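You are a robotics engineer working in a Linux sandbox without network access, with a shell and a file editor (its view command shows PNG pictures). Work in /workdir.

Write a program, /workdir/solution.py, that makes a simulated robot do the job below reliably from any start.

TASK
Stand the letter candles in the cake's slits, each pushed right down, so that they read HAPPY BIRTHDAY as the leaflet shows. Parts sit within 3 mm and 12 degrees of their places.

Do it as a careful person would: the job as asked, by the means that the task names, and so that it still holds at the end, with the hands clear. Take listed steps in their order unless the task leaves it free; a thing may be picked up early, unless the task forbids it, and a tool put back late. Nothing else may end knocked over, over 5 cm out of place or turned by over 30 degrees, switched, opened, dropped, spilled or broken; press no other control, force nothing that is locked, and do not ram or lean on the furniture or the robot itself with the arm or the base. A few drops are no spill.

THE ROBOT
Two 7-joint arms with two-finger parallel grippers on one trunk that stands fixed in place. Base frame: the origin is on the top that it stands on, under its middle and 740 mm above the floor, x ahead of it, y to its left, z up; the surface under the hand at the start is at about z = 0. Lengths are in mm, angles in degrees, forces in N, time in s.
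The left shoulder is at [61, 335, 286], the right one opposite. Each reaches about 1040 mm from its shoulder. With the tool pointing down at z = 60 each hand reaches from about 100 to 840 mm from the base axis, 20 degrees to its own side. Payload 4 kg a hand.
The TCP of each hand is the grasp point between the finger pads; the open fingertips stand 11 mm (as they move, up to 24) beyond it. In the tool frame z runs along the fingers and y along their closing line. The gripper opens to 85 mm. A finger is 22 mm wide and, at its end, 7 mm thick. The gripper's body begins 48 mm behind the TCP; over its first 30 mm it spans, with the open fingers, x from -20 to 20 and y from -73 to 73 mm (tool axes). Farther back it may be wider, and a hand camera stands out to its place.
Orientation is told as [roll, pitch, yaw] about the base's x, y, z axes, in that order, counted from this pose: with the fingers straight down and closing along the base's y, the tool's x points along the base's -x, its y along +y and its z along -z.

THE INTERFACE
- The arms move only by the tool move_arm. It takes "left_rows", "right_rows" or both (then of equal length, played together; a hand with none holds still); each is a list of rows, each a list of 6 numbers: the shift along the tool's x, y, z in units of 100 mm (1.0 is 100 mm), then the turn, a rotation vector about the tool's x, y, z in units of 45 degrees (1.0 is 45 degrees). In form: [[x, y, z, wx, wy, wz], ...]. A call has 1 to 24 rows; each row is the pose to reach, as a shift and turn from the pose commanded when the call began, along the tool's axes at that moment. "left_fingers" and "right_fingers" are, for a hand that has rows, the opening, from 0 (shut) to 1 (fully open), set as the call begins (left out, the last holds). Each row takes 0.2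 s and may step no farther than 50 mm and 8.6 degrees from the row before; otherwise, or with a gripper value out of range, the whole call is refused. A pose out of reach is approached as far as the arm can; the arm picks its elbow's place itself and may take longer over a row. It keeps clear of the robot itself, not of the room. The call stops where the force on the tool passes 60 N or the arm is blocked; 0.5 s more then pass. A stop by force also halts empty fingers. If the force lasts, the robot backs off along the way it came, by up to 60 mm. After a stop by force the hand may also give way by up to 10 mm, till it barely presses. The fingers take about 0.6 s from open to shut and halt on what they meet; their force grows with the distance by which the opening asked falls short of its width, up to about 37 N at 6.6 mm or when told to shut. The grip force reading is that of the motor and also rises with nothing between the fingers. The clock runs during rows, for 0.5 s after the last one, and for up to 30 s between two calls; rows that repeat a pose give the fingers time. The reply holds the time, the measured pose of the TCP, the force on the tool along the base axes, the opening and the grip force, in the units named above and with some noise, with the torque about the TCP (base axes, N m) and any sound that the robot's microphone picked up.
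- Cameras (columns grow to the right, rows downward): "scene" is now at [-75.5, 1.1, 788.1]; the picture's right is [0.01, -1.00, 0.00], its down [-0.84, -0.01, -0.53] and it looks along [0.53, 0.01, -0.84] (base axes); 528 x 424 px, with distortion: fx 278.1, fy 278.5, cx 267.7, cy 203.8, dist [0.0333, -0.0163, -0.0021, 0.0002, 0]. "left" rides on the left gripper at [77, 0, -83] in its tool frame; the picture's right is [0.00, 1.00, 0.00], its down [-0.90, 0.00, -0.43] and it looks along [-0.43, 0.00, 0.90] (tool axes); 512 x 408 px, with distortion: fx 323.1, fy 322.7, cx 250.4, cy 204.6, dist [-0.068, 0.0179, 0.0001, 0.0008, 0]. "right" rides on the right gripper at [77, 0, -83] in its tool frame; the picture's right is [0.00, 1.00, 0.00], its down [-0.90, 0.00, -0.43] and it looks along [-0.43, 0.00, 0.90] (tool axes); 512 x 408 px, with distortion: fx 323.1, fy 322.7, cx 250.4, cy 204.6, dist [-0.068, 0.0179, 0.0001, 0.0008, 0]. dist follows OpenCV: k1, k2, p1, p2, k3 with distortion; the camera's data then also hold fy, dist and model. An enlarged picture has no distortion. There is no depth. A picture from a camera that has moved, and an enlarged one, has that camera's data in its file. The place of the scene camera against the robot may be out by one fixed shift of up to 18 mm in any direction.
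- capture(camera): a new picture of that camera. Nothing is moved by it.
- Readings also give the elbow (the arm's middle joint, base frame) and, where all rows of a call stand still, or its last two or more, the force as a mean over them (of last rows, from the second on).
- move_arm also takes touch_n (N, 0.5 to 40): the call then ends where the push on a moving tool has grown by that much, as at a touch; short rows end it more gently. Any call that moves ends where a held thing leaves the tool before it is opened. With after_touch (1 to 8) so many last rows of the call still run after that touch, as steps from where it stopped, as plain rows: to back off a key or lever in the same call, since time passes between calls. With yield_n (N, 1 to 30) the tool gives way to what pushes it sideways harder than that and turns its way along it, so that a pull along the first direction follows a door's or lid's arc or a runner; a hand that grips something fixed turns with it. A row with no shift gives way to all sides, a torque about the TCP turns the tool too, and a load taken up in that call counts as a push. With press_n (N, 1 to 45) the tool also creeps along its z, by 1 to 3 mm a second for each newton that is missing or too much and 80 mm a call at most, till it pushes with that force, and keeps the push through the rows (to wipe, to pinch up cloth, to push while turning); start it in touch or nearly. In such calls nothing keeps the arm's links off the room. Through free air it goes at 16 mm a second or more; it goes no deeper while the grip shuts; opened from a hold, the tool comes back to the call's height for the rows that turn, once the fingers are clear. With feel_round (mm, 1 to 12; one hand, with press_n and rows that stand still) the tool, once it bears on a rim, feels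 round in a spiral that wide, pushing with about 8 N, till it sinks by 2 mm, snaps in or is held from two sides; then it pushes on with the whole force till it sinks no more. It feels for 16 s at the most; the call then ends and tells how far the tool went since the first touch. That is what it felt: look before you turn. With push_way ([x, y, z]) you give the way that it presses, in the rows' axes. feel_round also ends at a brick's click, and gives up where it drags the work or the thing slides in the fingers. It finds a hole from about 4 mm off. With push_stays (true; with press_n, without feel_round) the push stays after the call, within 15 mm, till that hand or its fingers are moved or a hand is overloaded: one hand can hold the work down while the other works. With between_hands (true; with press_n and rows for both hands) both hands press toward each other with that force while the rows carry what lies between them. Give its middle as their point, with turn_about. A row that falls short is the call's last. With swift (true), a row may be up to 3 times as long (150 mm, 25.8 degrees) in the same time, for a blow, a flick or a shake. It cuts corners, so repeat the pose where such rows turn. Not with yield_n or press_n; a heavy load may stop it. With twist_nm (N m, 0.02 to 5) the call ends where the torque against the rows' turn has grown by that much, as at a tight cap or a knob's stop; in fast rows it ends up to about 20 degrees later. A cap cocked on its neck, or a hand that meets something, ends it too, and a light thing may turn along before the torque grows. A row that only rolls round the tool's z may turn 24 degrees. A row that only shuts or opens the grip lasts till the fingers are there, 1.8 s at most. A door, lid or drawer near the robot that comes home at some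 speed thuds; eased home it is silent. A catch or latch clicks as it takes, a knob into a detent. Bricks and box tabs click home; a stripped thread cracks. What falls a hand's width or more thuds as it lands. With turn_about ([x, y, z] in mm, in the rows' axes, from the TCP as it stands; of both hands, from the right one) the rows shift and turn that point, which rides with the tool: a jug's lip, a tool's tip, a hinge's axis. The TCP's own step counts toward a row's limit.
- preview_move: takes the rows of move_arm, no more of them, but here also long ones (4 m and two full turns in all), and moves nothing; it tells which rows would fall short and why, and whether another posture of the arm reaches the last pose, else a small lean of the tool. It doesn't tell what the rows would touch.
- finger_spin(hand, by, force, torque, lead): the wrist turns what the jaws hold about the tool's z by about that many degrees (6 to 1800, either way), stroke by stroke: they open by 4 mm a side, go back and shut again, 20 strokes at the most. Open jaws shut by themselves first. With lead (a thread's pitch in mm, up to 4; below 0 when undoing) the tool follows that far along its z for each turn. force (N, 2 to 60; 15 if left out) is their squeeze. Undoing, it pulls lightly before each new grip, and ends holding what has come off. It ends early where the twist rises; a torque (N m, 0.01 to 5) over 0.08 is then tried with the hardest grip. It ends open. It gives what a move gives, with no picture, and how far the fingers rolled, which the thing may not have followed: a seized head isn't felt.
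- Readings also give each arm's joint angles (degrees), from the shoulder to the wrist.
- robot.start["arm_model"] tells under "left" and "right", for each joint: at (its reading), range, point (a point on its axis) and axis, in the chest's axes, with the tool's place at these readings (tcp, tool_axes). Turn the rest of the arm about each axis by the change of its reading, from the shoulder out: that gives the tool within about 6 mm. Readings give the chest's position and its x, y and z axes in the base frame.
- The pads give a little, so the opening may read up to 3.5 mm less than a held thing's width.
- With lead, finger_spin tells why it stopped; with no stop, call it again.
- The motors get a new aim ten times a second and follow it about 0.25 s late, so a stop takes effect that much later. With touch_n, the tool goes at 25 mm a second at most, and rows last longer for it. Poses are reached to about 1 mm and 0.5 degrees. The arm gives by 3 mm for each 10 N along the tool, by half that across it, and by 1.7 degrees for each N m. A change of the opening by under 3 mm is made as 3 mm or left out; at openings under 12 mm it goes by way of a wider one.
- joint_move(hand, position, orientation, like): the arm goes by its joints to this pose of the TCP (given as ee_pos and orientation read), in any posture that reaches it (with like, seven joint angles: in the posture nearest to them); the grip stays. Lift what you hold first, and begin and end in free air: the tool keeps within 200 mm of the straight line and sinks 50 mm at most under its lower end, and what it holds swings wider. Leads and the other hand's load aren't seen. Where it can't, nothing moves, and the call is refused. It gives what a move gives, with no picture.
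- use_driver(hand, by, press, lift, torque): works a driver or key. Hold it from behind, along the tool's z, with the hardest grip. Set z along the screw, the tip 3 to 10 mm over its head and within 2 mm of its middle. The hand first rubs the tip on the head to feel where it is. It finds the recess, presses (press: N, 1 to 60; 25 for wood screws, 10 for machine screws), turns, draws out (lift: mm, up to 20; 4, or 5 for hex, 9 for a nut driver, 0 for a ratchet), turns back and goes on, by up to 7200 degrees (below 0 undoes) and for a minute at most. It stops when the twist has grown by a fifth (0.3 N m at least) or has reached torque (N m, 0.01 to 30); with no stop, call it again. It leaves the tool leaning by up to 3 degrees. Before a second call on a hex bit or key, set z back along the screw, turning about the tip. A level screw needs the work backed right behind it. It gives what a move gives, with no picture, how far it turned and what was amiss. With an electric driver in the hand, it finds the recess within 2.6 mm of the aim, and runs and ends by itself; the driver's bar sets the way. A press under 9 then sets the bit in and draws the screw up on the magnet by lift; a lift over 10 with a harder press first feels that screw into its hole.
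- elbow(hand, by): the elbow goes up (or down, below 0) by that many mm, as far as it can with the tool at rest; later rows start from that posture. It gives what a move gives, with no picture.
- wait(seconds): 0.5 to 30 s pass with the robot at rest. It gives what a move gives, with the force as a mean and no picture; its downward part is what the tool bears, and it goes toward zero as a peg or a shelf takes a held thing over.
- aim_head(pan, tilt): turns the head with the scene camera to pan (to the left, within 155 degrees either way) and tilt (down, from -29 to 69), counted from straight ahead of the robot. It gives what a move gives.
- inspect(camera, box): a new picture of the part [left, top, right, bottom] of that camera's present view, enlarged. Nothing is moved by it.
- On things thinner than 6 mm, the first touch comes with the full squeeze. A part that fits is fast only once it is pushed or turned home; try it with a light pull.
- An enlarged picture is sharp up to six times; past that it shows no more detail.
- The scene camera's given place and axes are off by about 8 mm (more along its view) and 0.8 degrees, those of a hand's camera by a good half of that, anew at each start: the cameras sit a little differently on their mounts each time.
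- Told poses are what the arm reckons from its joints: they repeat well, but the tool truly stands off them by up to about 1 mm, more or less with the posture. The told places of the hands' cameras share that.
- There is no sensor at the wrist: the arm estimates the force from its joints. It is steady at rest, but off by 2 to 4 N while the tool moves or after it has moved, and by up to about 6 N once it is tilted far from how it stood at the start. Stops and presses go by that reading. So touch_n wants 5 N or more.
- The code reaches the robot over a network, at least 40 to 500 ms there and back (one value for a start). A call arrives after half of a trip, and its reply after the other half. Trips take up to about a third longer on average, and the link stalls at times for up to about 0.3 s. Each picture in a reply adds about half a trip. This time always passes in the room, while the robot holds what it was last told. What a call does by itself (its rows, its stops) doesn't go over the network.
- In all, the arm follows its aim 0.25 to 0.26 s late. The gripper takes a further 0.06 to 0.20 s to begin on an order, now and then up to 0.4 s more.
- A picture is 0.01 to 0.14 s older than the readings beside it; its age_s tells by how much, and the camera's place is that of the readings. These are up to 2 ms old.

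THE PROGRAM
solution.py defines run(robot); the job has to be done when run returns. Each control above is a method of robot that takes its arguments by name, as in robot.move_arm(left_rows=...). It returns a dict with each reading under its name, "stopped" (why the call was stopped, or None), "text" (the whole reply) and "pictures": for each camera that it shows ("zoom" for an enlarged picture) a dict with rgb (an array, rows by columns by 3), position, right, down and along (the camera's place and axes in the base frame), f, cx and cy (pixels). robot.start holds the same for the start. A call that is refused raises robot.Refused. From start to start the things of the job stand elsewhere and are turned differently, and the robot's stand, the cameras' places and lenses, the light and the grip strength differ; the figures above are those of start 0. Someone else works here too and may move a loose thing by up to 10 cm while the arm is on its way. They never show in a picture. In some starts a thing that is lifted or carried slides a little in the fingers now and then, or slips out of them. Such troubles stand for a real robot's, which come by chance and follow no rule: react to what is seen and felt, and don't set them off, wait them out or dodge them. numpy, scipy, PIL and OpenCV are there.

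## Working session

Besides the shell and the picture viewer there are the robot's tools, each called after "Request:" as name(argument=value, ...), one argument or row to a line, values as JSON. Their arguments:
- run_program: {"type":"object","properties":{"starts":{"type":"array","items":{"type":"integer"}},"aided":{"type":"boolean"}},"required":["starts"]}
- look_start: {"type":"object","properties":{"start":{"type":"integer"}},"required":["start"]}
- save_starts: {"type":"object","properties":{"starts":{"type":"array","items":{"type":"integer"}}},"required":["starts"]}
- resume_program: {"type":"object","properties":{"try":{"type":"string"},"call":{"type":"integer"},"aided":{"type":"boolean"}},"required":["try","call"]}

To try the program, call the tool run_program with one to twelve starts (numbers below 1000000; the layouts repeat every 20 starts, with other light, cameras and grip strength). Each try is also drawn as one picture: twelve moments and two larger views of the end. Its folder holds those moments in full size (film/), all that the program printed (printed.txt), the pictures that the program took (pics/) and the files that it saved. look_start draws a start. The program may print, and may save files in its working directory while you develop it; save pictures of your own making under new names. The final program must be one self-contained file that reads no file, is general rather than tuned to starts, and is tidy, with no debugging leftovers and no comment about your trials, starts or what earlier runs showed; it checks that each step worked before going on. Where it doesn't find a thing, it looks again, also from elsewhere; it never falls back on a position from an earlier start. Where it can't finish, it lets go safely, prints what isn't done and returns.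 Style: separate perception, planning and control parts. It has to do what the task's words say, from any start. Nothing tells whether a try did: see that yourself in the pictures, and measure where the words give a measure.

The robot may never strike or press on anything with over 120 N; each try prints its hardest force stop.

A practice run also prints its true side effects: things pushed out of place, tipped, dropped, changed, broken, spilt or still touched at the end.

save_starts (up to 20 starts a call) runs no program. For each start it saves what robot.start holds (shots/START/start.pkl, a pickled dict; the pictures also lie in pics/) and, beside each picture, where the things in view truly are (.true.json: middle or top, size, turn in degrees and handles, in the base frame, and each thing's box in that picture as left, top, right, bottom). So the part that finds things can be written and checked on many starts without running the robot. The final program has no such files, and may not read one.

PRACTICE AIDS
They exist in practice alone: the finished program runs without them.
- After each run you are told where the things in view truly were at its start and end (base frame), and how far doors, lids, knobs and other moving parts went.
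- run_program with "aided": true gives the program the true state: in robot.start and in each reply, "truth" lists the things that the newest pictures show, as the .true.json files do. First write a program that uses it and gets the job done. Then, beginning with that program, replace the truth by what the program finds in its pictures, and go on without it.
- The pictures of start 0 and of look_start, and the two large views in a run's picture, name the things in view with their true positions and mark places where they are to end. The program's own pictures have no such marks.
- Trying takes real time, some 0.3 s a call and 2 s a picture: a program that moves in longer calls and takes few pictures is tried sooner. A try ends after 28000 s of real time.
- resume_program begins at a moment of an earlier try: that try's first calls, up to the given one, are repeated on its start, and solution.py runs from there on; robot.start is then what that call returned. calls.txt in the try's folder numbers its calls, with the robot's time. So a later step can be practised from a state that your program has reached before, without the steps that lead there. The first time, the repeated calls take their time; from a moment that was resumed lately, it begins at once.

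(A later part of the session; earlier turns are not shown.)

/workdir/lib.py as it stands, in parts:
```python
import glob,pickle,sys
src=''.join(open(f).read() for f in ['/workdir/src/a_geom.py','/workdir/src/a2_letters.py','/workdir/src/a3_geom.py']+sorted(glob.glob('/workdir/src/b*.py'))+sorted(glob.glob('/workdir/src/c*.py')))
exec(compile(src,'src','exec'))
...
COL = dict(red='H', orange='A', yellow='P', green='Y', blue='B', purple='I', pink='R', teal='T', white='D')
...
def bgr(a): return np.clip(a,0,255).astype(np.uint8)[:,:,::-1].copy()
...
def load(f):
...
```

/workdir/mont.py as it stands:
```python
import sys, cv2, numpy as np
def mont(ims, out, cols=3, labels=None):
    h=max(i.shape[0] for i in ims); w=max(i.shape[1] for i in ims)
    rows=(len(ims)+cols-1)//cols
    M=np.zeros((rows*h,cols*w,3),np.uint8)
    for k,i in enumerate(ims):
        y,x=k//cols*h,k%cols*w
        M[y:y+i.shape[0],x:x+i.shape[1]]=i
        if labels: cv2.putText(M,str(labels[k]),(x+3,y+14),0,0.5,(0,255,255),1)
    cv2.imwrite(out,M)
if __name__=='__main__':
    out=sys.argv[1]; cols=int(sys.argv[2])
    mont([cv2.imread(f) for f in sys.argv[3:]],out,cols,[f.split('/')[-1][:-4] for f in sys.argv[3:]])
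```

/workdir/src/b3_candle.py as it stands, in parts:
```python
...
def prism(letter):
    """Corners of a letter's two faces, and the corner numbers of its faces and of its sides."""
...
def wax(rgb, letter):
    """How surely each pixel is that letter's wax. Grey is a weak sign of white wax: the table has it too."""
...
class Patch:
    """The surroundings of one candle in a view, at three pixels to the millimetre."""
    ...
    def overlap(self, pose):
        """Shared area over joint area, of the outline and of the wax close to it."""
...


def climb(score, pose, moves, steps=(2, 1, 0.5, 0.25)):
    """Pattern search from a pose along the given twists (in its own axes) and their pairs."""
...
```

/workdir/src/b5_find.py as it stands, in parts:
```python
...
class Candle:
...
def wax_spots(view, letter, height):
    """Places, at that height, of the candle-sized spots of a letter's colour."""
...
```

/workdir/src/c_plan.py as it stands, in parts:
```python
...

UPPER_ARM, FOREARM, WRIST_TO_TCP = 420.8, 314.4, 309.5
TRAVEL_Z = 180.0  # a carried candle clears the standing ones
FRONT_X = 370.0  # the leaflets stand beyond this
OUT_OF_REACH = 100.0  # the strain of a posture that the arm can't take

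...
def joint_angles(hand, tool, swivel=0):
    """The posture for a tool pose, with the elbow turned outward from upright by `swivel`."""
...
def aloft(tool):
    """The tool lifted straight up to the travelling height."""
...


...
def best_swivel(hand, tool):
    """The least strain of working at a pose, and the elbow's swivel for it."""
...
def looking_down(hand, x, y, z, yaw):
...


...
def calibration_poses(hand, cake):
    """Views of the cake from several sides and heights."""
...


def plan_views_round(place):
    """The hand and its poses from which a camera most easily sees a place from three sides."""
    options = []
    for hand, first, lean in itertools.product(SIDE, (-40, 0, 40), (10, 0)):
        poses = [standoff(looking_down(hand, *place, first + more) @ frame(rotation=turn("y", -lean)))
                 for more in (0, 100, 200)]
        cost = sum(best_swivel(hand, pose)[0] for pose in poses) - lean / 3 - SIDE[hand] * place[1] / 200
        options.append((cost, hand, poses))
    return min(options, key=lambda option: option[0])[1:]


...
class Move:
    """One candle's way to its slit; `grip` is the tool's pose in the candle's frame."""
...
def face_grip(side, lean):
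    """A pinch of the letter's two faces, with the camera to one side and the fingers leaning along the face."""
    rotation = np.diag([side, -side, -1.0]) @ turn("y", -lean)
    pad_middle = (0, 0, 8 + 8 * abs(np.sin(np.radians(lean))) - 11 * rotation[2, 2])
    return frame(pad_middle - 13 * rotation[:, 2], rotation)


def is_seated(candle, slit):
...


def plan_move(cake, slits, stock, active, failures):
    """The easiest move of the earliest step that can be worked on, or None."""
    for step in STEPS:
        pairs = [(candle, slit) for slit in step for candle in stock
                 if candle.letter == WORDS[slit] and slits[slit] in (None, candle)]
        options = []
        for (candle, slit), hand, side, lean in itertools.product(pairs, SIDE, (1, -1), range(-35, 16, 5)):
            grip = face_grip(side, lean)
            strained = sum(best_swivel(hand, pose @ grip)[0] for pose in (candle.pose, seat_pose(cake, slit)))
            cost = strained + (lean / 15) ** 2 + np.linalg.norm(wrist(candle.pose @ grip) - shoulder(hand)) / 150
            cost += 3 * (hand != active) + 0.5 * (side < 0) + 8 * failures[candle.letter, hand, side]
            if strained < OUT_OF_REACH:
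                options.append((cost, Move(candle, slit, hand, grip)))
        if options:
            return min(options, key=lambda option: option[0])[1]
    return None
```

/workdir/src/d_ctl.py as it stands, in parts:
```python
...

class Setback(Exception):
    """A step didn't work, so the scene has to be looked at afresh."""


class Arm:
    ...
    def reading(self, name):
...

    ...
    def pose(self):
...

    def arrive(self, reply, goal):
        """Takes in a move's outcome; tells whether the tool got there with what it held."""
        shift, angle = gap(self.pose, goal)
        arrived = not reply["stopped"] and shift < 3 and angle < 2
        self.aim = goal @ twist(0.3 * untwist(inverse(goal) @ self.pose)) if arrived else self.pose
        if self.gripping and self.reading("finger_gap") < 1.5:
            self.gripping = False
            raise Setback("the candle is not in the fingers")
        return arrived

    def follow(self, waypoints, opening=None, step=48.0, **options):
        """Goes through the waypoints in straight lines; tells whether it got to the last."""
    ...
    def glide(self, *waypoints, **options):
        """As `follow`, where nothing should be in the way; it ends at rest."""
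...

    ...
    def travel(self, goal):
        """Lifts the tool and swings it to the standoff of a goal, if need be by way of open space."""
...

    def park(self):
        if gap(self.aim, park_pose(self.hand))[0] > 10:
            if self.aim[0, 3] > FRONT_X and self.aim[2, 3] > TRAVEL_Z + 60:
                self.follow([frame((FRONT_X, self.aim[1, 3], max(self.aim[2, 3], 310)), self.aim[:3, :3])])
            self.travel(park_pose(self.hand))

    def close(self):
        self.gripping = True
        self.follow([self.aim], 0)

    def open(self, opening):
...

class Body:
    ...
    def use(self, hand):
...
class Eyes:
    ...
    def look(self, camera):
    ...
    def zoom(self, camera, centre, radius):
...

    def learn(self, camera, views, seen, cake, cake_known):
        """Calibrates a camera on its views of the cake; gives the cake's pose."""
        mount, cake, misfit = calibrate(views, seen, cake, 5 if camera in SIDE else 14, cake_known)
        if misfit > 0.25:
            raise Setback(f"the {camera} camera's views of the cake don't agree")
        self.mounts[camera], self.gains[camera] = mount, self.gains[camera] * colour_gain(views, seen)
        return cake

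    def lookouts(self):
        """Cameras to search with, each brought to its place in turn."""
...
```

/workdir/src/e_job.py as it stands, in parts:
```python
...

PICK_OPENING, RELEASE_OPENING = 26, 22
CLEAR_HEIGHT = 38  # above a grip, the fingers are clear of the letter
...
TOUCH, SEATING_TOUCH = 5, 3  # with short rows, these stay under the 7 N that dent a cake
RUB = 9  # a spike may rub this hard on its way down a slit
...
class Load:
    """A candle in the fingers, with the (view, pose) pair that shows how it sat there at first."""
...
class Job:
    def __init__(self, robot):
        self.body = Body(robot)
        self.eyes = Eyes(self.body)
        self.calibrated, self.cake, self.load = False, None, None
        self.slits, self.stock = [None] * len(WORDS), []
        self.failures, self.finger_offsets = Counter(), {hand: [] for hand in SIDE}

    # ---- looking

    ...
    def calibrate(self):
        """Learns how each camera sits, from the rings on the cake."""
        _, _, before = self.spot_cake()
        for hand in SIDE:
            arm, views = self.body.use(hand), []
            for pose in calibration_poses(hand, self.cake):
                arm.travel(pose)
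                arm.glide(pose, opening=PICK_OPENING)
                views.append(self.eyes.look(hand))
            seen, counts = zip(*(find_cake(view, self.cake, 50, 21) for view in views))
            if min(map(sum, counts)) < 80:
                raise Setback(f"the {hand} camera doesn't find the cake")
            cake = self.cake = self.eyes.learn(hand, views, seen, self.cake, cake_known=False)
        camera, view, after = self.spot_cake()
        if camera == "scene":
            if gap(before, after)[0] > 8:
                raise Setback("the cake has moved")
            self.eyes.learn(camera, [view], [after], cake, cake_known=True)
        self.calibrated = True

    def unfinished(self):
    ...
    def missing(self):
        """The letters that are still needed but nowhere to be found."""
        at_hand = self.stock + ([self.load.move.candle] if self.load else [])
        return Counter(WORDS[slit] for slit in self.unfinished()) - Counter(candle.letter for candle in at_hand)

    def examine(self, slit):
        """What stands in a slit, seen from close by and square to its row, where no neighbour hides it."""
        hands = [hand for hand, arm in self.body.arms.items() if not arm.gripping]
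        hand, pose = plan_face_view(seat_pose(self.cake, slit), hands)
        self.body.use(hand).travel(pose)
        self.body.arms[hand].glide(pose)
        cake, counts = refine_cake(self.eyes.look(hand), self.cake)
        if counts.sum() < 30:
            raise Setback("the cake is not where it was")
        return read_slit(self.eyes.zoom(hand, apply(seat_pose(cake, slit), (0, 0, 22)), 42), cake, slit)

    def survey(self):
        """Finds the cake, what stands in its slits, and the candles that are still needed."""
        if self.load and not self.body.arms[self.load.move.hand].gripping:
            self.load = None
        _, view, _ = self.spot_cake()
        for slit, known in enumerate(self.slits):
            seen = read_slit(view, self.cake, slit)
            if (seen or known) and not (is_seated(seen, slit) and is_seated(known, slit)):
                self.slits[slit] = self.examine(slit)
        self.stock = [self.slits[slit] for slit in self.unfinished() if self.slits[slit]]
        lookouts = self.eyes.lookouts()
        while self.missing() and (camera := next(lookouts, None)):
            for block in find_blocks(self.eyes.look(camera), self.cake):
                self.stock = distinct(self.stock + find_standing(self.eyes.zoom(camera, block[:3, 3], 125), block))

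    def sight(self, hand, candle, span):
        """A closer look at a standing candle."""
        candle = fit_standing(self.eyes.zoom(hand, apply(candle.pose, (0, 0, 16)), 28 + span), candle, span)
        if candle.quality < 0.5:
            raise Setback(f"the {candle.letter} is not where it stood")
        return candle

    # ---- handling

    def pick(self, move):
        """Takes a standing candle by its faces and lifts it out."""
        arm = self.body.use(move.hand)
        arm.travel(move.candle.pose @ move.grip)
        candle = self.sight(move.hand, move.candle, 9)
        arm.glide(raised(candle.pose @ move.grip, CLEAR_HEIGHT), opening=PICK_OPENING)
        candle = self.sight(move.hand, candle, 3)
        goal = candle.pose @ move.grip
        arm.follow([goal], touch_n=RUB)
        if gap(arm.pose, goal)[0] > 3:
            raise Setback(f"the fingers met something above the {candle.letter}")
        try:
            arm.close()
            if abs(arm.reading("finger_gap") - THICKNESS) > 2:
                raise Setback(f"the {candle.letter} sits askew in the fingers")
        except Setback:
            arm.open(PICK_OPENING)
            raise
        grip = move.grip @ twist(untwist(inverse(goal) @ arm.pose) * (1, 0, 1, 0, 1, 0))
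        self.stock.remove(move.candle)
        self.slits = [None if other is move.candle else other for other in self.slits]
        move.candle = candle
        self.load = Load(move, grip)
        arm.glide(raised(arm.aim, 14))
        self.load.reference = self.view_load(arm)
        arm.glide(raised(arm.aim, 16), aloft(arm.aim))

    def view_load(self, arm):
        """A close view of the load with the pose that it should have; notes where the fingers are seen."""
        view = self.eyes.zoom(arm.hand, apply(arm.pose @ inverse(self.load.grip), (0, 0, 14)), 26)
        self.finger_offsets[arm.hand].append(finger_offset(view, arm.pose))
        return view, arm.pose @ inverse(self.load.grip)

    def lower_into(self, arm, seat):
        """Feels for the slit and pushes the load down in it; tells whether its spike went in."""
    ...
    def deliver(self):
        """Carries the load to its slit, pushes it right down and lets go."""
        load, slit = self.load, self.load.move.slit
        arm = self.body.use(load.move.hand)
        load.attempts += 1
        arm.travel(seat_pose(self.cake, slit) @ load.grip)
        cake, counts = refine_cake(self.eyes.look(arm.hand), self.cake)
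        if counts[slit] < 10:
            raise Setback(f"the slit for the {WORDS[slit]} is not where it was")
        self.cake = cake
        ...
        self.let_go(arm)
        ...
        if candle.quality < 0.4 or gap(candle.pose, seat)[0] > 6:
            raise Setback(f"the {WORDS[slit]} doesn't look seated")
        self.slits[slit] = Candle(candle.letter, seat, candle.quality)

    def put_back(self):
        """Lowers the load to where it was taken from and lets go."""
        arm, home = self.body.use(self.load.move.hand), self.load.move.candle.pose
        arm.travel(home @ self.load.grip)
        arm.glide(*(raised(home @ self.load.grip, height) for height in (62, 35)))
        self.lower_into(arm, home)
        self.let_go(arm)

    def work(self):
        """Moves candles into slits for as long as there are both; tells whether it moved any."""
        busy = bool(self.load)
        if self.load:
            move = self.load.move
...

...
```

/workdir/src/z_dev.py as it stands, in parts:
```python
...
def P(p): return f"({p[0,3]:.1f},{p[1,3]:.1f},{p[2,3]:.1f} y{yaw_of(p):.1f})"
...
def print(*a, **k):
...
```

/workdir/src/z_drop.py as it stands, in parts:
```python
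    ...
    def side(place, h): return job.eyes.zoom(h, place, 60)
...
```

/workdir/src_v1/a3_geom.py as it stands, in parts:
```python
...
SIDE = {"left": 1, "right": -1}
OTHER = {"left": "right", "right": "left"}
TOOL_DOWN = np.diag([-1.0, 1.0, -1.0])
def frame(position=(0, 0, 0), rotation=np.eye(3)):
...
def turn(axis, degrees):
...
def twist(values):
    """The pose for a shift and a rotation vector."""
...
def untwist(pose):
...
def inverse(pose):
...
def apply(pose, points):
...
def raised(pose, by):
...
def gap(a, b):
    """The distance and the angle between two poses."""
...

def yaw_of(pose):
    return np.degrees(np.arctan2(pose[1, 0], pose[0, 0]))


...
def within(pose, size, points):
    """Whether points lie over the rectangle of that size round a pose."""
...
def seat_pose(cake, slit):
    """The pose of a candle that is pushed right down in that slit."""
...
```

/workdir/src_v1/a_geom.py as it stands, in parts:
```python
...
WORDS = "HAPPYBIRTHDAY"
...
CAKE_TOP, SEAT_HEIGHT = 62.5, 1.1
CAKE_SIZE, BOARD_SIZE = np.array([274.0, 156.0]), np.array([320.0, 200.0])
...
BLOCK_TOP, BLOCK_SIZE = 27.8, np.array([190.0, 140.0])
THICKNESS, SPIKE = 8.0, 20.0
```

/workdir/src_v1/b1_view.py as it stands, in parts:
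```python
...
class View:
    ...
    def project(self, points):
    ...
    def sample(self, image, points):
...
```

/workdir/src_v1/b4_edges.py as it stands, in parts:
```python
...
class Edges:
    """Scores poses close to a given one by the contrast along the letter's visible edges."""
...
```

```bash
cd /workdir && cat > src/b6_fallen.py <<'E'


# ================================================================ perception: a fallen candle

ANY_WAY = np.diag([1, 1, 1, 4, 4, 4])
ALONG_SPIKE = np.array([[(0, 0, z) for z in np.linspace(-2, 2 - SPIKE, 17)]])


def wax_middle(views, letter, place):
    """The point near a place at which all views show the most of that letter's wax."""
    grid = place + np.mgrid[-30:31:2, -30:31:2, -40:41:2].reshape(3, 31 * 31, -1).transpose(1, 2, 0)
    shares = [view.sample(cv2.GaussianBlur(wax(view.rgb, letter) ** 3, (0, 0), 7 * view.scale(place)), grid)
              for view in views]
    return grid.reshape(-1, 3)[np.argmax(np.prod(shares, 0))]


def pale_streaks(view, place):
    """How much each pixel looks like a white spike: colourless, and lighter than what lies to either side."""
    scale = view.scale(place)
    pale = cv2.GaussianBlur(view.rgb.min(-1), (0, 0), 0.4 * scale)
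    lead = cv2.morphologyEx(pale, cv2.MORPH_TOPHAT, np.ones((int(9 * scale),) * 2, np.uint8)) / (pale + 20)
    colourless = np.clip((view.rgb.min(-1) / (view.rgb.max(-1) + 1) - 0.7) / 0.12, 0, 1)
    return cv2.GaussianBlur(np.clip(lead / 0.25, 0, 1) * colourless, (0, 0), 1.2 * scale)


def fit_fallen(views, letter, place):
    """A candle that lies any way up near a place, fitted to views from several sides."""
    middle, foot = wax_middle(views, letter, place), frame((0, 0, -16))
    patches = [Patch(view, letter, frame(middle) @ foot, 32) for view in views]
    streaks = [pale_streaks(view, middle) for view in views]

    def score(centre):
        spike = apply(centre @ foot, ALONG_SPIKE)
        return sum(patch.score(centre @ foot) + 1200 * patch.view.sample(streak, spike).mean()
                   for patch, streak in zip(patches, streaks))
    guesses = sorted((frame(middle, way) for way in Rotation.random(2000, 0).as_matrix()), key=score, reverse=True)
    rough = max((climb(score, guess, ANY_WAY, (2,)) for guess in guesses[:10]), key=lambda fit: fit[0])[1]
    flips = [rough @ frame(rotation=turn(axis, 180)) for axis in "xyz"]
    centre = max((climb(score, guess, ANY_WAY) for guess in [rough, *flips]), key=lambda fit: fit[0])[1]
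    return Candle(letter, centre @ foot, float(np.median([patch.overlap(centre @ foot) for patch in patches])))
E
cat > t34.py <<'E'
from lib import *
import time,sys
from multiprocessing import Pool
def sets():
    out=[]
    for d in sorted(glob.glob('runs/016_*')):
        fs=sorted(glob.glob(d+'/v*_side.pkl')); G={}
        for f in fs: G.setdefault(tuple(np.round(load(f).meta['args'][0],2)),[]).append(f)
        out+=[g for g in G.values() if len(g)==3]
    return out
def one(fs):
    cv2.setNumThreads(1)
    vs=[load(f) for f in fs]; place=vs[0].meta['args'][0]
    t=min((t for v in vs for t in v.meta['truth'] if 'letter' in t['name']),key=lambda t:np.linalg.norm(t['centre']-place))
    L=COL[t['name'].split()[0]]
    t0=time.process_time(); c=fit_fallen(vs,L,place); dt=time.process_time()-t0
    e=apply(c.pose,(0,0,6.2))-t['centre']; tilt=np.degrees(np.arccos(c.pose[2,2]))
    ims=[]
    for v in vs:
        im=bgr(v.rgb); P=v.project(apply(c.pose,prism(L)[0]))
        for face in prism(L)[1]:
            for loop in face: cv2.polylines(im,[np.int32(P[loop]*16)],True,(255,255,0),1,cv2.LINE_AA,4)
        cv2.polylines(im,[np.int32(v.project(apply(c.pose,[(0,0,0),(0,0,-20)]))*16)],False,(0,0,255),1,cv2.LINE_AA,4)
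        p=np.int32(v.project(np.array(t['centre'],float))); r=int(34*v.scale(place)); im=cv2.copyMakeBorder(im,r,r,r,r,0)
        ims.append(cv2.resize(im[p[1]:p[1]+2*r,p[0]:p[0]+2*r],(170,170),interpolation=cv2.INTER_AREA))
    return f"{fs[0][5:22]} {L} q={c.quality:.2f} err={e} tilt {tilt:.0f}/{t['tilt']} roll_x={c.pose[2,0]:.2f} roll_y={c.pose[2,1]:.2f} {dt:.1f}s",np.hstack(ims),(L,c.pose,fs,t)
if __name__=='__main__':
    with Pool(2) as p: R=p.map(one,sets())
    for r in R: print(r[0])
    mont([r[1] for r in R],'my/m.png',3,[f"{i} {r[2][0]}" for i,r in enumerate(R)]); pickle.dump([r[2] for r in R],open('my/fallen.pkl','wb'))
E
python t34.py
```

```text
016_start13/v173_ D q=0.45 err=[-0.13 -0.82 14.78] tilt 24/20 roll_x=-0.25 roll_y=-0.33 2.5s
016_start13/v182_ P q=0.92 err=[-0.05  1.41 -0.13] tilt 93/90 roll_x=1.00 roll_y=-0.01 2.3s
016_start13/v191_ I q=0.93 err=[-1.62 -0.81 -0.62] tilt 90/90 roll_x=0.05 roll_y=1.00 2.2s
016_start13/v200_ A q=0.89 err=[ 0.9  -2.24 -1.96] tilt 106/106 roll_x=-0.96 roll_y=-0.04 2.0s
016_start13/v214_ T q=0.89 err=[ 0.93  0.06 -0.48] tilt 84/82 roll_x=0.06 roll_y=-0.99 2.3s
016_start13/v223_ Y q=0.88 err=[-2.69 -0.3  -0.83] tilt 90/90 roll_x=-0.02 roll_y=1.00 2.1s
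016_start13/v232_ R q=0.86 err=[-0.64  0.92  0.  ] tilt 94/91 roll_x=1.00 roll_y=-0.03 2.0s
016_start13/v241_ B q=0.86 err=[0.68 0.94 0.3 ] tilt 86/90 roll_x=-0.43 roll_y=-0.90 2.2s
016_start13/v250_ H q=0.76 err=[-1.69 -0.7   0.67] tilt 92/90 roll_x=0.14 roll_y=-0.99 1.8s
016_start4/v164_s I q=0.89 err=[ 0.17 -1.49  0.38] tilt 91/90 roll_x=-0.02 roll_y=1.00 2.8s
016_start4/v173_s D q=0.51 err=[-2.41  1.72  3.1 ] tilt 7/75 roll_x=-0.08 roll_y=-0.09 2.6s
016_start4/v182_s T q=0.91 err=[-1.85 -1.   -0.16] tilt 89/90 roll_x=-0.03 roll_y=1.00 2.1s
016_start4/v193_s R q=0.89 err=[ 1.41 -0.55  0.06] tilt 93/90 roll_x=0.05 roll_y=1.00 2.2s
016_start4/v202_s B q=0.73 err=[-1.09 -2.34  0.01] tilt 53/54 roll_x=-0.79 roll_y=-0.11 2.1s
016_start4/v211_s A q=0.61 err=[-0.93 -0.71  0.84] tilt 96/90 roll_x=0.36 roll_y=-0.93 2.1s
016_start4/v220_s P q=0.91 err=[-1.14 -2.15  0.07] tilt 93/90 roll_x=0.03 roll_y=1.00 2.6s
016_start4/v229_s H q=0.81 err=[0.3  0.51 0.43] tilt 92/90 roll_x=-1.00 roll_y=-0.08 2.1s
016_start6/v169_s I q=0.89 err=[ 2.17  1.58 -0.32] tilt 89/90 roll_x=-0.04 roll_y=-1.00 2.1s
016_start6/v178_s D q=0.89 err=[ 0.99 -0.47  0.59] tilt 80/77 roll_x=-0.98 roll_y=-0.00 2.4s
016_start6/v187_s T q=0.90 err=[ 2.08  0.71 -0.5 ] tilt 91/90 roll_x=0.00 roll_y=1.00 2.2s
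016_start6/v201_s P q=0.81 err=[-1.02  1.09  0.26] tilt 92/90 roll_x=1.00 roll_y=0.01 2.4s
016_start6/v210_s A q=0.69 err=[ 0.32  1.14 -0.45] tilt 90/90 roll_x=0.07 roll_y=1.00 2.4s
016_start6/v219_s Y q=0.93 err=[ 1.43 -0.31 -1.56] tilt 83/83 roll_x=0.55 roll_y=-0.82 2.4s
016_start6/v228_s H q=0.86 err=[ 0.95 -0.43 -0.57] tilt 91/91 roll_x=-0.28 roll_y=-0.96 2.1s
016_start6/v237_s B q=0.73 err=[-0.85  1.21 -0.44] tilt 92/90 roll_x=0.99 roll_y=-0.12 2.2s
016_start6/v246_s R q=0.74 err=[-0.23  0.67 -0.67] tilt 91/90 roll_x=1.00 roll_y=-0.09 2.3s
```

View /workdir/my/m.png

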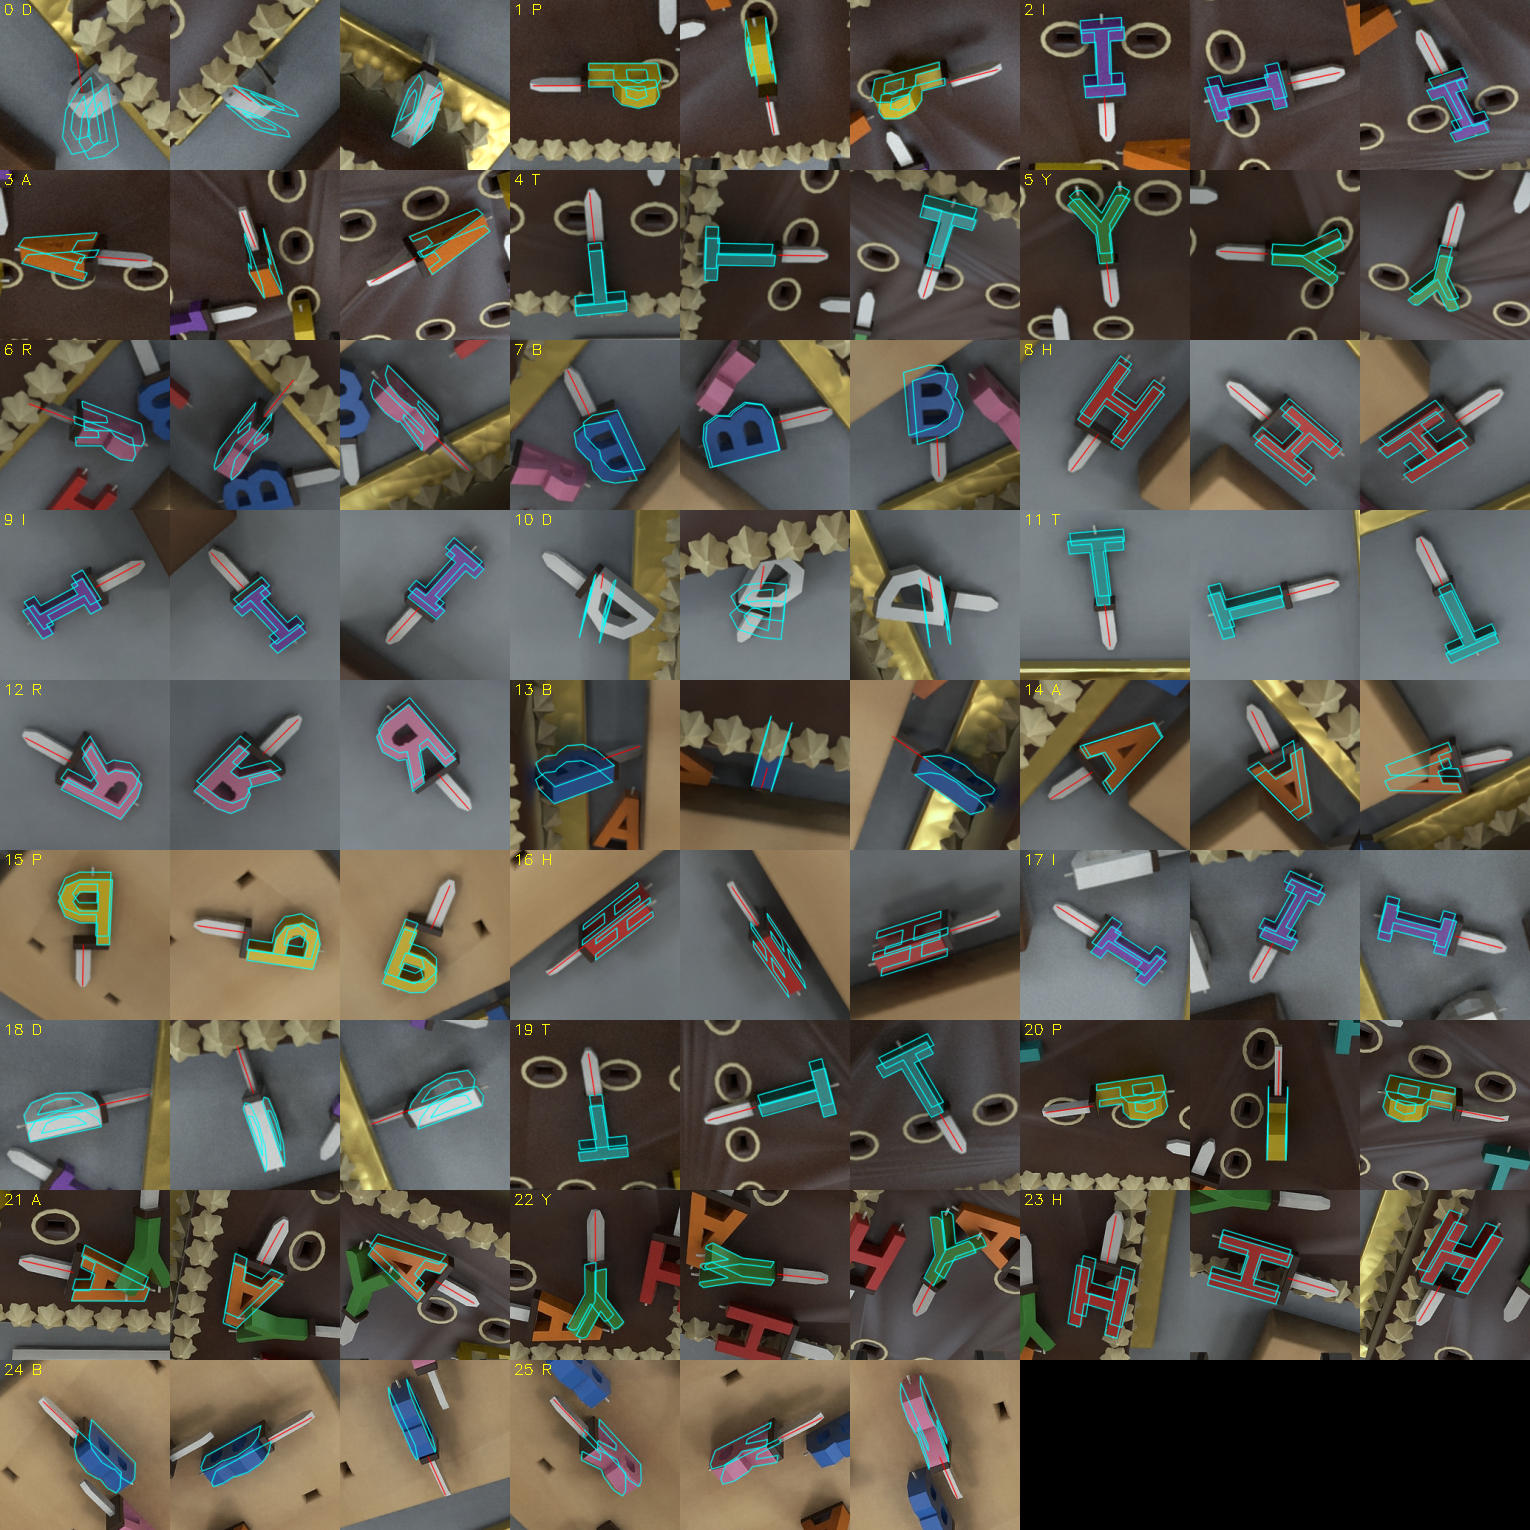

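```bash
cd /workdir && python - <<'E'
def sub(f,a,b):
    s=open(f).read(); assert s.count(a)==1,(f,a,s.count(a)); open(f,'w').write(s.replace(a,b))
sub('src/b6_fallen.py','''    return Candle(letter, centre @ foot, float(''','''    edges = [Edges(view, letter, centre @ foot) for view in views]
    centre = climb(lambda pose: sum(edge.score(pose @ foot) for edge in edges) + score(pose) / 12000,
                   centre, ANY_WAY, (1, 0.5, 0.25))[1]
    return Candle(letter, centre @ foot, float(''')
E
python t34.py
```

```text
016_start13/v173_ D q=0.53 err=[-3.62  1.44 10.46] tilt 19/20 roll_x=-0.03 roll_y=-0.32 2.9s
016_start13/v182_ P q=0.93 err=[-0.05  1.4  -0.72] tilt 91/90 roll_x=1.00 roll_y=0.01 2.6s
016_start13/v191_ I q=0.91 err=[-1.39 -0.68 -1.37] tilt 90/90 roll_x=0.01 roll_y=1.00 2.5s
016_start13/v200_ A q=0.88 err=[ 0.88 -1.89 -2.31] tilt 105/106 roll_x=-0.97 roll_y=0.01 2.2s
016_start13/v214_ T q=0.89 err=[ 1.23  0.06 -0.87] tilt 83/82 roll_x=0.02 roll_y=-0.99 2.6s
016_start13/v223_ Y q=0.86 err=[-2.69 -0.28 -1.33] tilt 90/90 roll_x=-0.01 roll_y=1.00 2.4s
016_start13/v232_ R q=0.88 err=[-0.65  0.81 -0.93] tilt 90/91 roll_x=1.00 roll_y=0.01 2.3s
016_start13/v241_ B q=0.84 err=[0.76 0.61 1.12] tilt 89/90 roll_x=-0.47 roll_y=-0.88 2.6s
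016_start13/v250_ H q=0.74 err=[-1.62 -0.86 -0.52] tilt 91/90 roll_x=0.01 roll_y=-1.00 2.2s
016_start4/v164_s I q=0.85 err=[ 0.48 -1.35 -0.55] tilt 90/90 roll_x=0.01 roll_y=1.00 3.2s
016_start4/v173_s D q=0.53 err=[-1.2   1.48  1.38] tilt 6/75 roll_x=-0.05 roll_y=-0.09 3.1s
016_start4/v182_s T q=0.92 err=[-1.82 -1.27 -0.49] tilt 90/90 roll_x=0.02 roll_y=1.00 2.4s
016_start4/v193_s R q=0.89 err=[ 1.46 -0.38 -1.21] tilt 90/90 roll_x=0.01 roll_y=1.00 2.5s
016_start4/v202_s B q=0.66 err=[ 0.18 -2.66  0.03] tilt 54/54 roll_x=-0.81 roll_y=0.00 2.5s
016_start4/v211_s A q=0.60 err=[-0.46 -1.23  1.85] tilt 93/90 roll_x=0.38 roll_y=-0.93 2.5s
016_start4/v220_s P q=0.92 err=[-1.1  -2.15 -0.6 ] tilt 92/90 roll_x=-0.01 roll_y=1.00 2.8s
016_start4/v229_s H q=0.85 err=[ 0.56  0.72 -1.16] tilt 90/90 roll_x=-1.00 roll_y=-0.01 2.4s
016_start6/v169_s I q=0.89 err=[ 2.42  1.73 -0.9 ] tilt 90/90 roll_x=0.02 roll_y=-1.00 2.4s
016_start6/v178_s D q=0.89 err=[ 1.1  -1.23 -0.79] tilt 77/77 roll_x=-0.97 roll_y=-0.00 2.7s
016_start6/v187_s T q=0.89 err=[ 2.31  0.74 -1.18] tilt 90/90 roll_x=0.00 roll_y=1.00 2.5s
016_start6/v201_s P q=0.82 err=[-1.01  1.06 -0.33] tilt 90/90 roll_x=1.00 roll_y=0.01 2.6s
016_start6/v210_s A q=0.69 err=[ 0.38  0.88 -0.88] tilt 89/90 roll_x=-0.00 roll_y=1.00 2.8s
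016_start6/v219_s Y q=0.91 err=[ 1.93 -0.32 -1.5 ] tilt 83/83 roll_x=0.52 roll_y=-0.84 2.6s
016_start6/v228_s H q=0.85 err=[ 0.95 -0.37 -0.81] tilt 91/91 roll_x=-0.25 roll_y=-0.97 2.3s
016_start6/v237_s B q=0.68 err=[-0.59  1.4  -1.07] tilt 90/90 roll_x=1.00 roll_y=-0.01 2.4s
016_start6/v246_s R q=0.72 err=[ 0.08  1.09 -1.82] tilt 89/90 roll_x=1.00 roll_y=-0.00 2.5s
```

```bash
cd /workdir && python - <<'E'
def sub(f,a,b):
    s=open(f).read(); assert s.count(a)==1,(f,a,s.count(a)); open(f,'w').write(s.replace(a,b))
open('src/b6_fallen.py','a').write('''

def fallen_spots(view, letter, cake):
    """Where a view shows that letter's colour on the cake or round it, short of the leaflets behind."""
    back = max(FRONT_X, apply(cake, [(*(BOARD_SIZE / 2 * way), 0) for way in QUADRANTS])[:, 0].max()) + 15
    on_top = [place for place in wax_spots(view, letter, CAKE_TOP + 8) if within(cake, CAKE_SIZE, place)]
    beside = [place for place in wax_spots(view, letter, 18) if not within(cake, CAKE_SIZE, place)]
    return [place for place in on_top + beside if 120 < place[0] < back]
''')
sub('src/b6_fallen.py','''    back = max(FRONT_X, apply(cake, [(*(BOARD_SIZE / 2 * way), 0) for way in QUADRANTS])[:, 0].max()) + 15
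''','''    back = max(FRONT_X, cake[0, 3] + np.abs(cake[0, :2]) @ BOARD_SIZE / 2) + 15
''')
sub('src/c_plan.py','''FRONT_X = 370.0  # the leaflets stand beyond this
''','')
sub('src/a_geom.py','''THICKNESS, SPIKE = 8.0, 20.0
''','''THICKNESS, SPIKE = 8.0, 20.0
FRONT_X = 370.0  # the leaflets stand beyond this and beyond the cake's board
''')
sub('src/c_plan.py','- lean / 3 - SIDE[hand] * place[1] / 200','- lean / 3 - SIDE[hand] * place[1] / 40')
sub('src/c_plan.py','''def plan_move(cake, slits, stock, active, failures):''','''def plan_spike_grip(candle):
    """The hand and its pose for pinching a fallen candle's spike from above, with the camera over its tip."""
    across = np.cross((0, 0, 1), candle.pose[:3, 2])
    yaw, slope = np.degrees([np.arctan2(-across[0], across[1]), np.arcsin(candle.pose[2, 2])])
    rotation = turn("z", yaw) @ TOOL_DOWN @ turn("y", -slope / 2)
    goal = frame(apply(candle.pose, (0, 0, -14)), rotation) @ frame((0, 0, 2 - FINGERTIPS))
    hand = min(SIDE, key=lambda hand: best_swivel(hand, goal)[0] - SIDE[hand] * goal[1, 3] / 40)
    return hand, goal


def offer_pose(hand):
    """Where a hand that holds a spike turns the letter up and toward the other hand."""
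    return looking_down(hand, 320, 0, 260, -90) @ frame(rotation=turn("y", -45))


def plan_move(cake, slits, stock, active, failures, hands=tuple(SIDE)):''')
sub('src/c_plan.py','itertools.product(pairs, SIDE, (1, -1)','itertools.product(pairs, hands, (1, -1)')
sub('src/c_plan.py','''UPPER_ARM, FOREARM, WRIST_TO_TCP = 420.8, 314.4, 309.5
''','''UPPER_ARM, FOREARM, WRIST_TO_TCP = 420.8, 314.4, 309.5
FINGERTIPS = 24.0  # how far they stand beyond the TCP when nearly shut
''')
sub('src/c_plan.py','pad_middle - 13 * rotation[:, 2]','pad_middle - (FINGERTIPS - 11) * rotation[:, 2]')

sub('src/d_ctl.py','''    def learn(self''','''    def zoom_from(self, hand, pose, centre, radius):
        arm = self.body.use(hand)
        arm.travel(pose)
        arm.glide(pose)
        return self.zoom(hand, centre, radius)

    def sweep_table(self, camera):
        """Views that together show, in enough detail for a letter, what a camera sees of the workplace."""
        if camera in SIDE:
            return [self.look(camera)]
        return [self.zoom(camera, np.array([330, y, 0]), 230) for y in (-340, 0, 340)]

    def learn(self''')

f='src/e_job.py'
sub(f,'''        self.slits, self.stock = [None] * len(WORDS), []
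''','''        self.slits, self.stock = [None] * len(WORDS), []
        self.vacant = None  # the pose that the latest candle was taken from
        self.astray = None  # a candle that is unaccounted for, where it was last known to be
''')
sub(f,'''        at_hand = self.stock + ([self.load.move.candle] if self.load else [])
        return Counter(WORDS[slit] for slit in self.unfinished()) - Counter(candle.letter for candle in at_hand)
''','''        known = filter(None, [*self.stock, self.load and self.load.move.candle, self.astray])
        return Counter(WORDS[slit] for slit in self.unfinished()) - Counter(candle.letter for candle in known)
''')
sub(f,'''        if self.load and not self.body.arms[self.load.move.hand].gripping:
            self.load = None
''','''        if self.load and not (arm := self.body.arms[self.load.move.hand]).gripping:
            self.astray, self.load = Candle(self.load.move.candle.letter, arm.pose, 0), None
''')
sub(f,'''    # ---- handling
''','''    def find_fallen(self):
        """The candle that went astray if it has fallen over, else None."""
        letter, lost_at = self.astray.letter, self.astray.pose[:3, 3]
        studied = [apply(seat_pose(self.cake, slit), (0, 0, 16)) for slit, candle in enumerate(self.slits)
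                   if is_seated(candle, slit) and candle.letter == letter]
        for camera in self.eyes.lookouts():
            spots = [place for view in self.eyes.sweep_table(camera) for place in fallen_spots(view, letter, self.cake)]
            for place in sorted(spots, key=lambda place: apart(place, lost_at)):
                if apart(place, lost_at) < 220 and len(studied) < 8 and all(apart(place, p) > 20 for p in studied):
                    studied.append(place)
                    hand, poses = plan_views_round(place)
                    candle = fit_fallen([self.eyes.zoom_from(hand, pose, place, 60) for pose in poses], letter, place)
                    if candle.quality > 0.58 and candle.pose[2, 2] < 0.7:
                        return candle
        return None

    # ---- handling
''')
s=open(f).read()
a=s.index('    def pick(self, move):'); b=s.index('    def view_load(self')
s=s[:a]+'''    def grasp(self, arm, move):
        """Shuts the fingers on a candle's faces, after two closer looks; gives the load."""
        candle = self.sight(move.hand, move.candle, 9)
        arm.glide(candle.pose @ raised(move.grip, CLEAR_HEIGHT), opening=PICK_OPENING)
        candle = self.sight(move.hand, candle, 3)
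        goal = candle.pose @ move.grip
        arm.follow([goal], touch_n=RUB)
        if gap(arm.pose, goal)[0] > 3:
            raise Setback(f"the fingers met something above the {candle.letter}")
        arm.close(THICKNESS - 2, THICKNESS + 2)
        grip = move.grip @ twist(untwist(inverse(goal) @ arm.pose) * (1, 0, 1, 0, 1, 0))
        return Load(Move(candle, move.slit, move.hand, move.grip), grip)

    def pick(self, move):
        """Takes a standing candle and lifts it out."""
        arm = self.body.use(move.hand)
        arm.travel(move.candle.pose @ move.grip)
        self.load = self.grasp(arm, move)
        self.vacant = self.load.move.candle.pose
        self.stock.remove(move.candle)
        self.slits = [None if other is move.candle else other for other in self.slits]
        arm.glide(raised(arm.aim, 14))
        self.load.reference = self.view_load(arm)
        arm.glide(raised(arm.aim, 16), aloft(arm.aim))

    def hand_over(self, holder, letter, held):
        """Passes a candle that is held by its spike, at `held` in the tool's frame, to the other hand."""
        taker = self.body.arms[OTHER[holder.hand]]
        holder.travel(offer_pose(holder.hand))
        candle = Candle(letter, holder.pose @ held, 1)
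        move = plan_move(self.cake, self.slits, [candle], taker.hand, self.failures, [taker.hand])
        if not move:
            raise Setback(f"the {taker.hand} hand can't take the {letter} to its slit")
        taker.travel(candle.pose @ raised(move.grip, 110))
        try:
            self.load, self.astray = self.grasp(taker, move), None
        except Setback:
            taker.follow([candle.pose @ raised(move.grip, 110)])
            raise
        holder.open(PICK_OPENING)
        holder.glide(holder.aim @ frame((0, 0, -80)))
        self.load.reference = self.view_load(taker)

    def rescue(self, candle):
        """Lifts a fallen candle by its spike for the other hand to take; failing that, lays it down again."""
        hand, goal = plan_spike_grip(candle)
        arm = self.body.use(hand)
        arm.travel(goal)
        arm.glide(goal @ frame((0, 0, -45)), opening=SPIKE_OPENING)
        arm.follow([goal], step=1.3, touch_n=TOUCH)
        if gap(arm.pose, goal)[0] > 3.5:
            raise Setback(f"the fingers can't get at the fallen {candle.letter}")
        arm.close(0, THICKNESS + 1)
        goal, self.stock = arm.pose, [other for other in self.stock if gap(other.pose, candle.pose)[0] > 25]
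        try:
            arm.glide(aloft(goal))
            self.hand_over(arm, candle.letter, inverse(goal) @ candle.pose)
        finally:
            if arm.gripping:
                self.body.use(hand).travel(goal)
                arm.glide(raised(goal, 40))
                arm.follow([goal], step=1.3, touch_n=TOUCH)
                arm.open(SPIKE_OPENING)

    def recover(self):
        """Gets the candle that went astray back into the fingers, or gives it up."""
        letter = self.astray.letter
        self.failures[letter] += 1
        wanted = self.failures[letter] <= 3 and any(WORDS[slit] == letter for slit in self.unfinished())
        if candle := wanted and self.find_fallen():
            self.astray = candle
            self.rescue(candle)
        self.astray = None

'''+s[b:]
open(f,'w').write(s)
sub(f,'''> 6:
            raise Setback(f"the {WORDS[slit]} doesn't look seated")''','''> 6:
            self.astray = candle
            raise Setback(f"the {WORDS[slit]} doesn't look seated")''')
sub(f,'''        arm, home = self.body.use(self.load.move.hand), self.load.move.candle.pose
        arm.travel(home @ self.load.grip)
        arm.glide(*(raised(home @ self.load.grip, height) for height in (62, 35)))
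        self.lower_into(arm, home)
''','''        arm = self.body.use(self.load.move.hand)
        arm.travel(self.vacant @ self.load.grip)
        arm.glide(*(raised(self.vacant @ self.load.grip, height) for height in (62, 35)))
        if not self.lower_into(arm, self.vacant):
            self.astray = Candle(self.load.move.candle.letter, self.vacant, 0)
''')
sub(f,'''        busy = bool(self.load)
''','''        busy = bool(self.load or self.astray)
        if self.astray and not self.load:
            self.recover()
''')
sub(f,'''tells whether it moved any."""''','''tells whether it did anything."""''')
sub(f,'PICK_OPENING, RELEASE_OPENING = 26, 22','PICK_OPENING, RELEASE_OPENING, SPIKE_OPENING = 26, 22, 16')
sub(f,'''        self.body.use(hand).travel(pose)
        self.body.arms[hand].glide(pose)
''','''        self.body.use(hand).rest_at(pose)
''')
sub(f,'''            arm, views = self.body.use(hand), []
            for pose in calibration_poses(hand, self.cake):
                arm.travel(pose)
                arm.glide(pose, opening=PICK_OPENING)
''','''            arm, views = self.body.use(hand), []
            for pose in calibration_poses(hand, self.cake):
                arm.rest_at(pose, opening=PICK_OPENING)
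''')
sub('src/d_ctl.py','''        arm = self.body.use(hand)
        arm.travel(pose)
        arm.glide(pose)
''','''        self.body.use(hand).rest_at(pose)
''')
sub('src/d_ctl.py','''    def park(self):
        if gap(self.aim''','''    def rest_at(self, pose, **options):
        self.travel(pose)
        self.glide(pose, **options)

    def park(self):
        if gap(self.aim''')
sub('src/d_ctl.py','''    def close(self):
        self.gripping = True
        self.follow([self.aim], 0)
''','''    def close(self, least, most):
        """Shuts the fingers on something of that thickness; opens them again if they find anything else."""
        opening = self.reading("finger_gap")
        self.follow([self.aim], 0)
        if not max(least, EMPTY) < self.reading("finger_gap") < most:
            self.open(opening)
            raise Setback("the fingers didn't shut on the candle as they should")
        self.gripping = True
''')
sub('src/d_ctl.py','''self.reading("finger_gap") < 1.5:''','''self.reading("finger_gap") < EMPTY:''')
sub('src/d_ctl.py','''class Setback(Exception):''','''EMPTY = 1.2  # fingers that are shut farther than this hold nothing


class Setback(Exception):''')
sub('src/d_ctl.py','''        if not max(least, EMPTY) <''','''        if not least <''')
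sub(f,'arm.close(0, THICKNESS + 1)','arm.close(EMPTY, THICKNESS + 1)')
sub('src/a3_geom.py','''def yaw_of(pose):''','''def apart(a, b):
    """The level distance between two points."""
    return np.hypot(*(a - b)[:2])


def yaw_of(pose):''')
E
cat > t35.py <<'E'
from lib import *
F=pickle.load(open('my/fallen.pkl','rb'))
for h in SIDE: print(h,best_swivel(h,offer_pose(h)),joint_angles(h,offer_pose(h)))
for L,pose,fs,t in F:
    if pose[2,2]>0.7: continue
    c=Candle(L,pose,1); h,g=plan_spike_grip(c)
    held=inverse(g)@pose; P=offer_pose(h)@held
    cake=pickle.load(open(os.path.dirname(fs[0])+'/state.pkl','rb'))['cake']
    m=plan_move(cake,[None]*13,[Candle(L,P,1)],OTHER[h],Counter(),[OTHER[h]])
    print(L,h,round(best_swivel(h,g)[0],1),'axis in tool',held[:3,2],'origin',held[:3,3],'offered axis',P[:3,2], m and (m.slit,np.sign(m.grip[0,0]),round(-np.degrees(np.arcsin(m.grip[2,0])))))
E
python t35.py
```

```text
left (np.float64(0.0), 0) [ 23.15   8.41   0.   126.87 -65.23  45.73 -64.62]
right (np.float64(0.0), 0) [ 23.15   8.41  -0.   126.87 -65.23  45.73 -64.62]
P right 0.0 axis in tool [-1. -0.  0.] origin [-14.     0.    22.06] offered axis [0.   0.71 0.7 ] (2, np.float64(1.0), 0)
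I right 0.0 axis in tool [-1. -0. -0.] origin [-14.     0.    21.94] offered axis [0.   0.7  0.71] (6, np.float64(-1.0), -5)
A right 0.0 axis in tool [-0.99  0.    0.13] origin [-13.88  -0.    23.83] offered axis [0.   0.79 0.61] (1, np.float64(1.0), 0)
T left 0.0 axis in tool [-1.    0.   -0.06] origin [-13.97   0.    21.16] offered axis [ 0.   -0.66  0.75] (8, np.float64(-1.0), -5)
Y left 0.0 axis in tool [-1.  0.  0.] origin [-14.    -0.    22.01] offered axis [ 0.   -0.71  0.71] (4, np.float64(1.0), -5)
R left 1.8 axis in tool [-1. -0.  0.] origin [-14.     0.    22.06] offered axis [-0.   -0.71  0.7 ] (7, np.float64(-1.0), 0)
B right 3.6 axis in tool [-1.   -0.   -0.01] origin [-14.     0.    21.83] offered axis [0.   0.7  0.72] (5, np.float64(1.0), 0)
H left 0.1 axis in tool [-1.    0.    0.01] origin [-14.     0.    22.17] offered axis [ 0.   -0.72  0.7 ] (0, np.float64(-1.0), -5)
I right 1.0 axis in tool [-1. -0. -0.] origin [-14.     0.    21.94] offered axis [0.   0.7  0.71] (6, np.float64(-1.0), -5)
T right 0.0 axis in tool [-1.  0. -0.] origin [-14.     0.    21.99] offered axis [-0.    0.71  0.71] (8, np.float64(-1.0), -5)
R left 0.1 axis in tool [-1. -0.  0.] origin [-14.     0.    22.04] offered axis [ 0.   -0.71  0.71] (7, np.float64(1.0), -5)
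B left 0.0 axis in tool [-0.95 -0.   -0.31] origin [-13.31   0.    17.66] offered axis [-0.   -0.45  0.89] (5, np.float64(1.0), 5)
A left 0.0 axis in tool [-1.   -0.    0.02] origin [-14.     0.    22.33] offered axis [-0.   -0.72  0.69] (1, np.float64(-1.0), 0)
P left 0.0 axis in tool [-1.   -0.    0.02] origin [-14.     0.    22.23] offered axis [-0.   -0.72  0.7 ] (2, np.float64(1.0), -5)
H left 0.0 axis in tool [-1. -0.  0.] origin [-14.     0.    22.01] offered axis [-0.   -0.71  0.71] (0, np.float64(1.0), 0)
I right 0.2 axis in tool [-1. -0.  0.] origin [-14.     0.    22.06] offered axis [0.   0.71 0.7 ] (6, np.float64(1.0), -5)
D right 0.0 axis in tool [-0.99 -0.   -0.11] origin [-13.91   0.    20.39] offered axis [0.   0.62 0.78] (10, np.float64(1.0), 0)
T right 0.0 axis in tool [-1. -0.  0.] origin [-14.     0.    22.03] offered axis [0.   0.71 0.71] (8, np.float64(-1.0), -5)
P left 0.0 axis in tool [-1. -0.  0.] origin [-14.     0.    22.02] offered axis [ 0.   -0.71  0.71] (2, np.float64(1.0), 0)
A left 0.0 axis in tool [-1.  0. -0.] origin [-14.     0.    21.93] offered axis [ 0.   -0.7   0.71] (1, np.float64(1.0), -5)
Y left 0.0 axis in tool [-1.    0.   -0.06] origin [-13.97   0.    21.13] offered axis [ 0.   -0.66  0.75] (4, np.float64(-1.0), 0)
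H left 1.0 axis in tool [-1.   -0.    0.01] origin [-14.     0.    22.14] offered axis [ 0.   -0.71  0.7 ] (0, np.float64(1.0), 5)
B left 1.0 axis in tool [-1. -0. -0.] origin [-14.     0.    21.99] offered axis [-0.   -0.71  0.71] (5, np.float64(1.0), 5)
R left 0.4 axis in tool [-1.    0.   -0.01] origin [-14.     0.    21.92] offered axis [ 0.   -0.7   0.71] (7, np.float64(1.0), 0)
```

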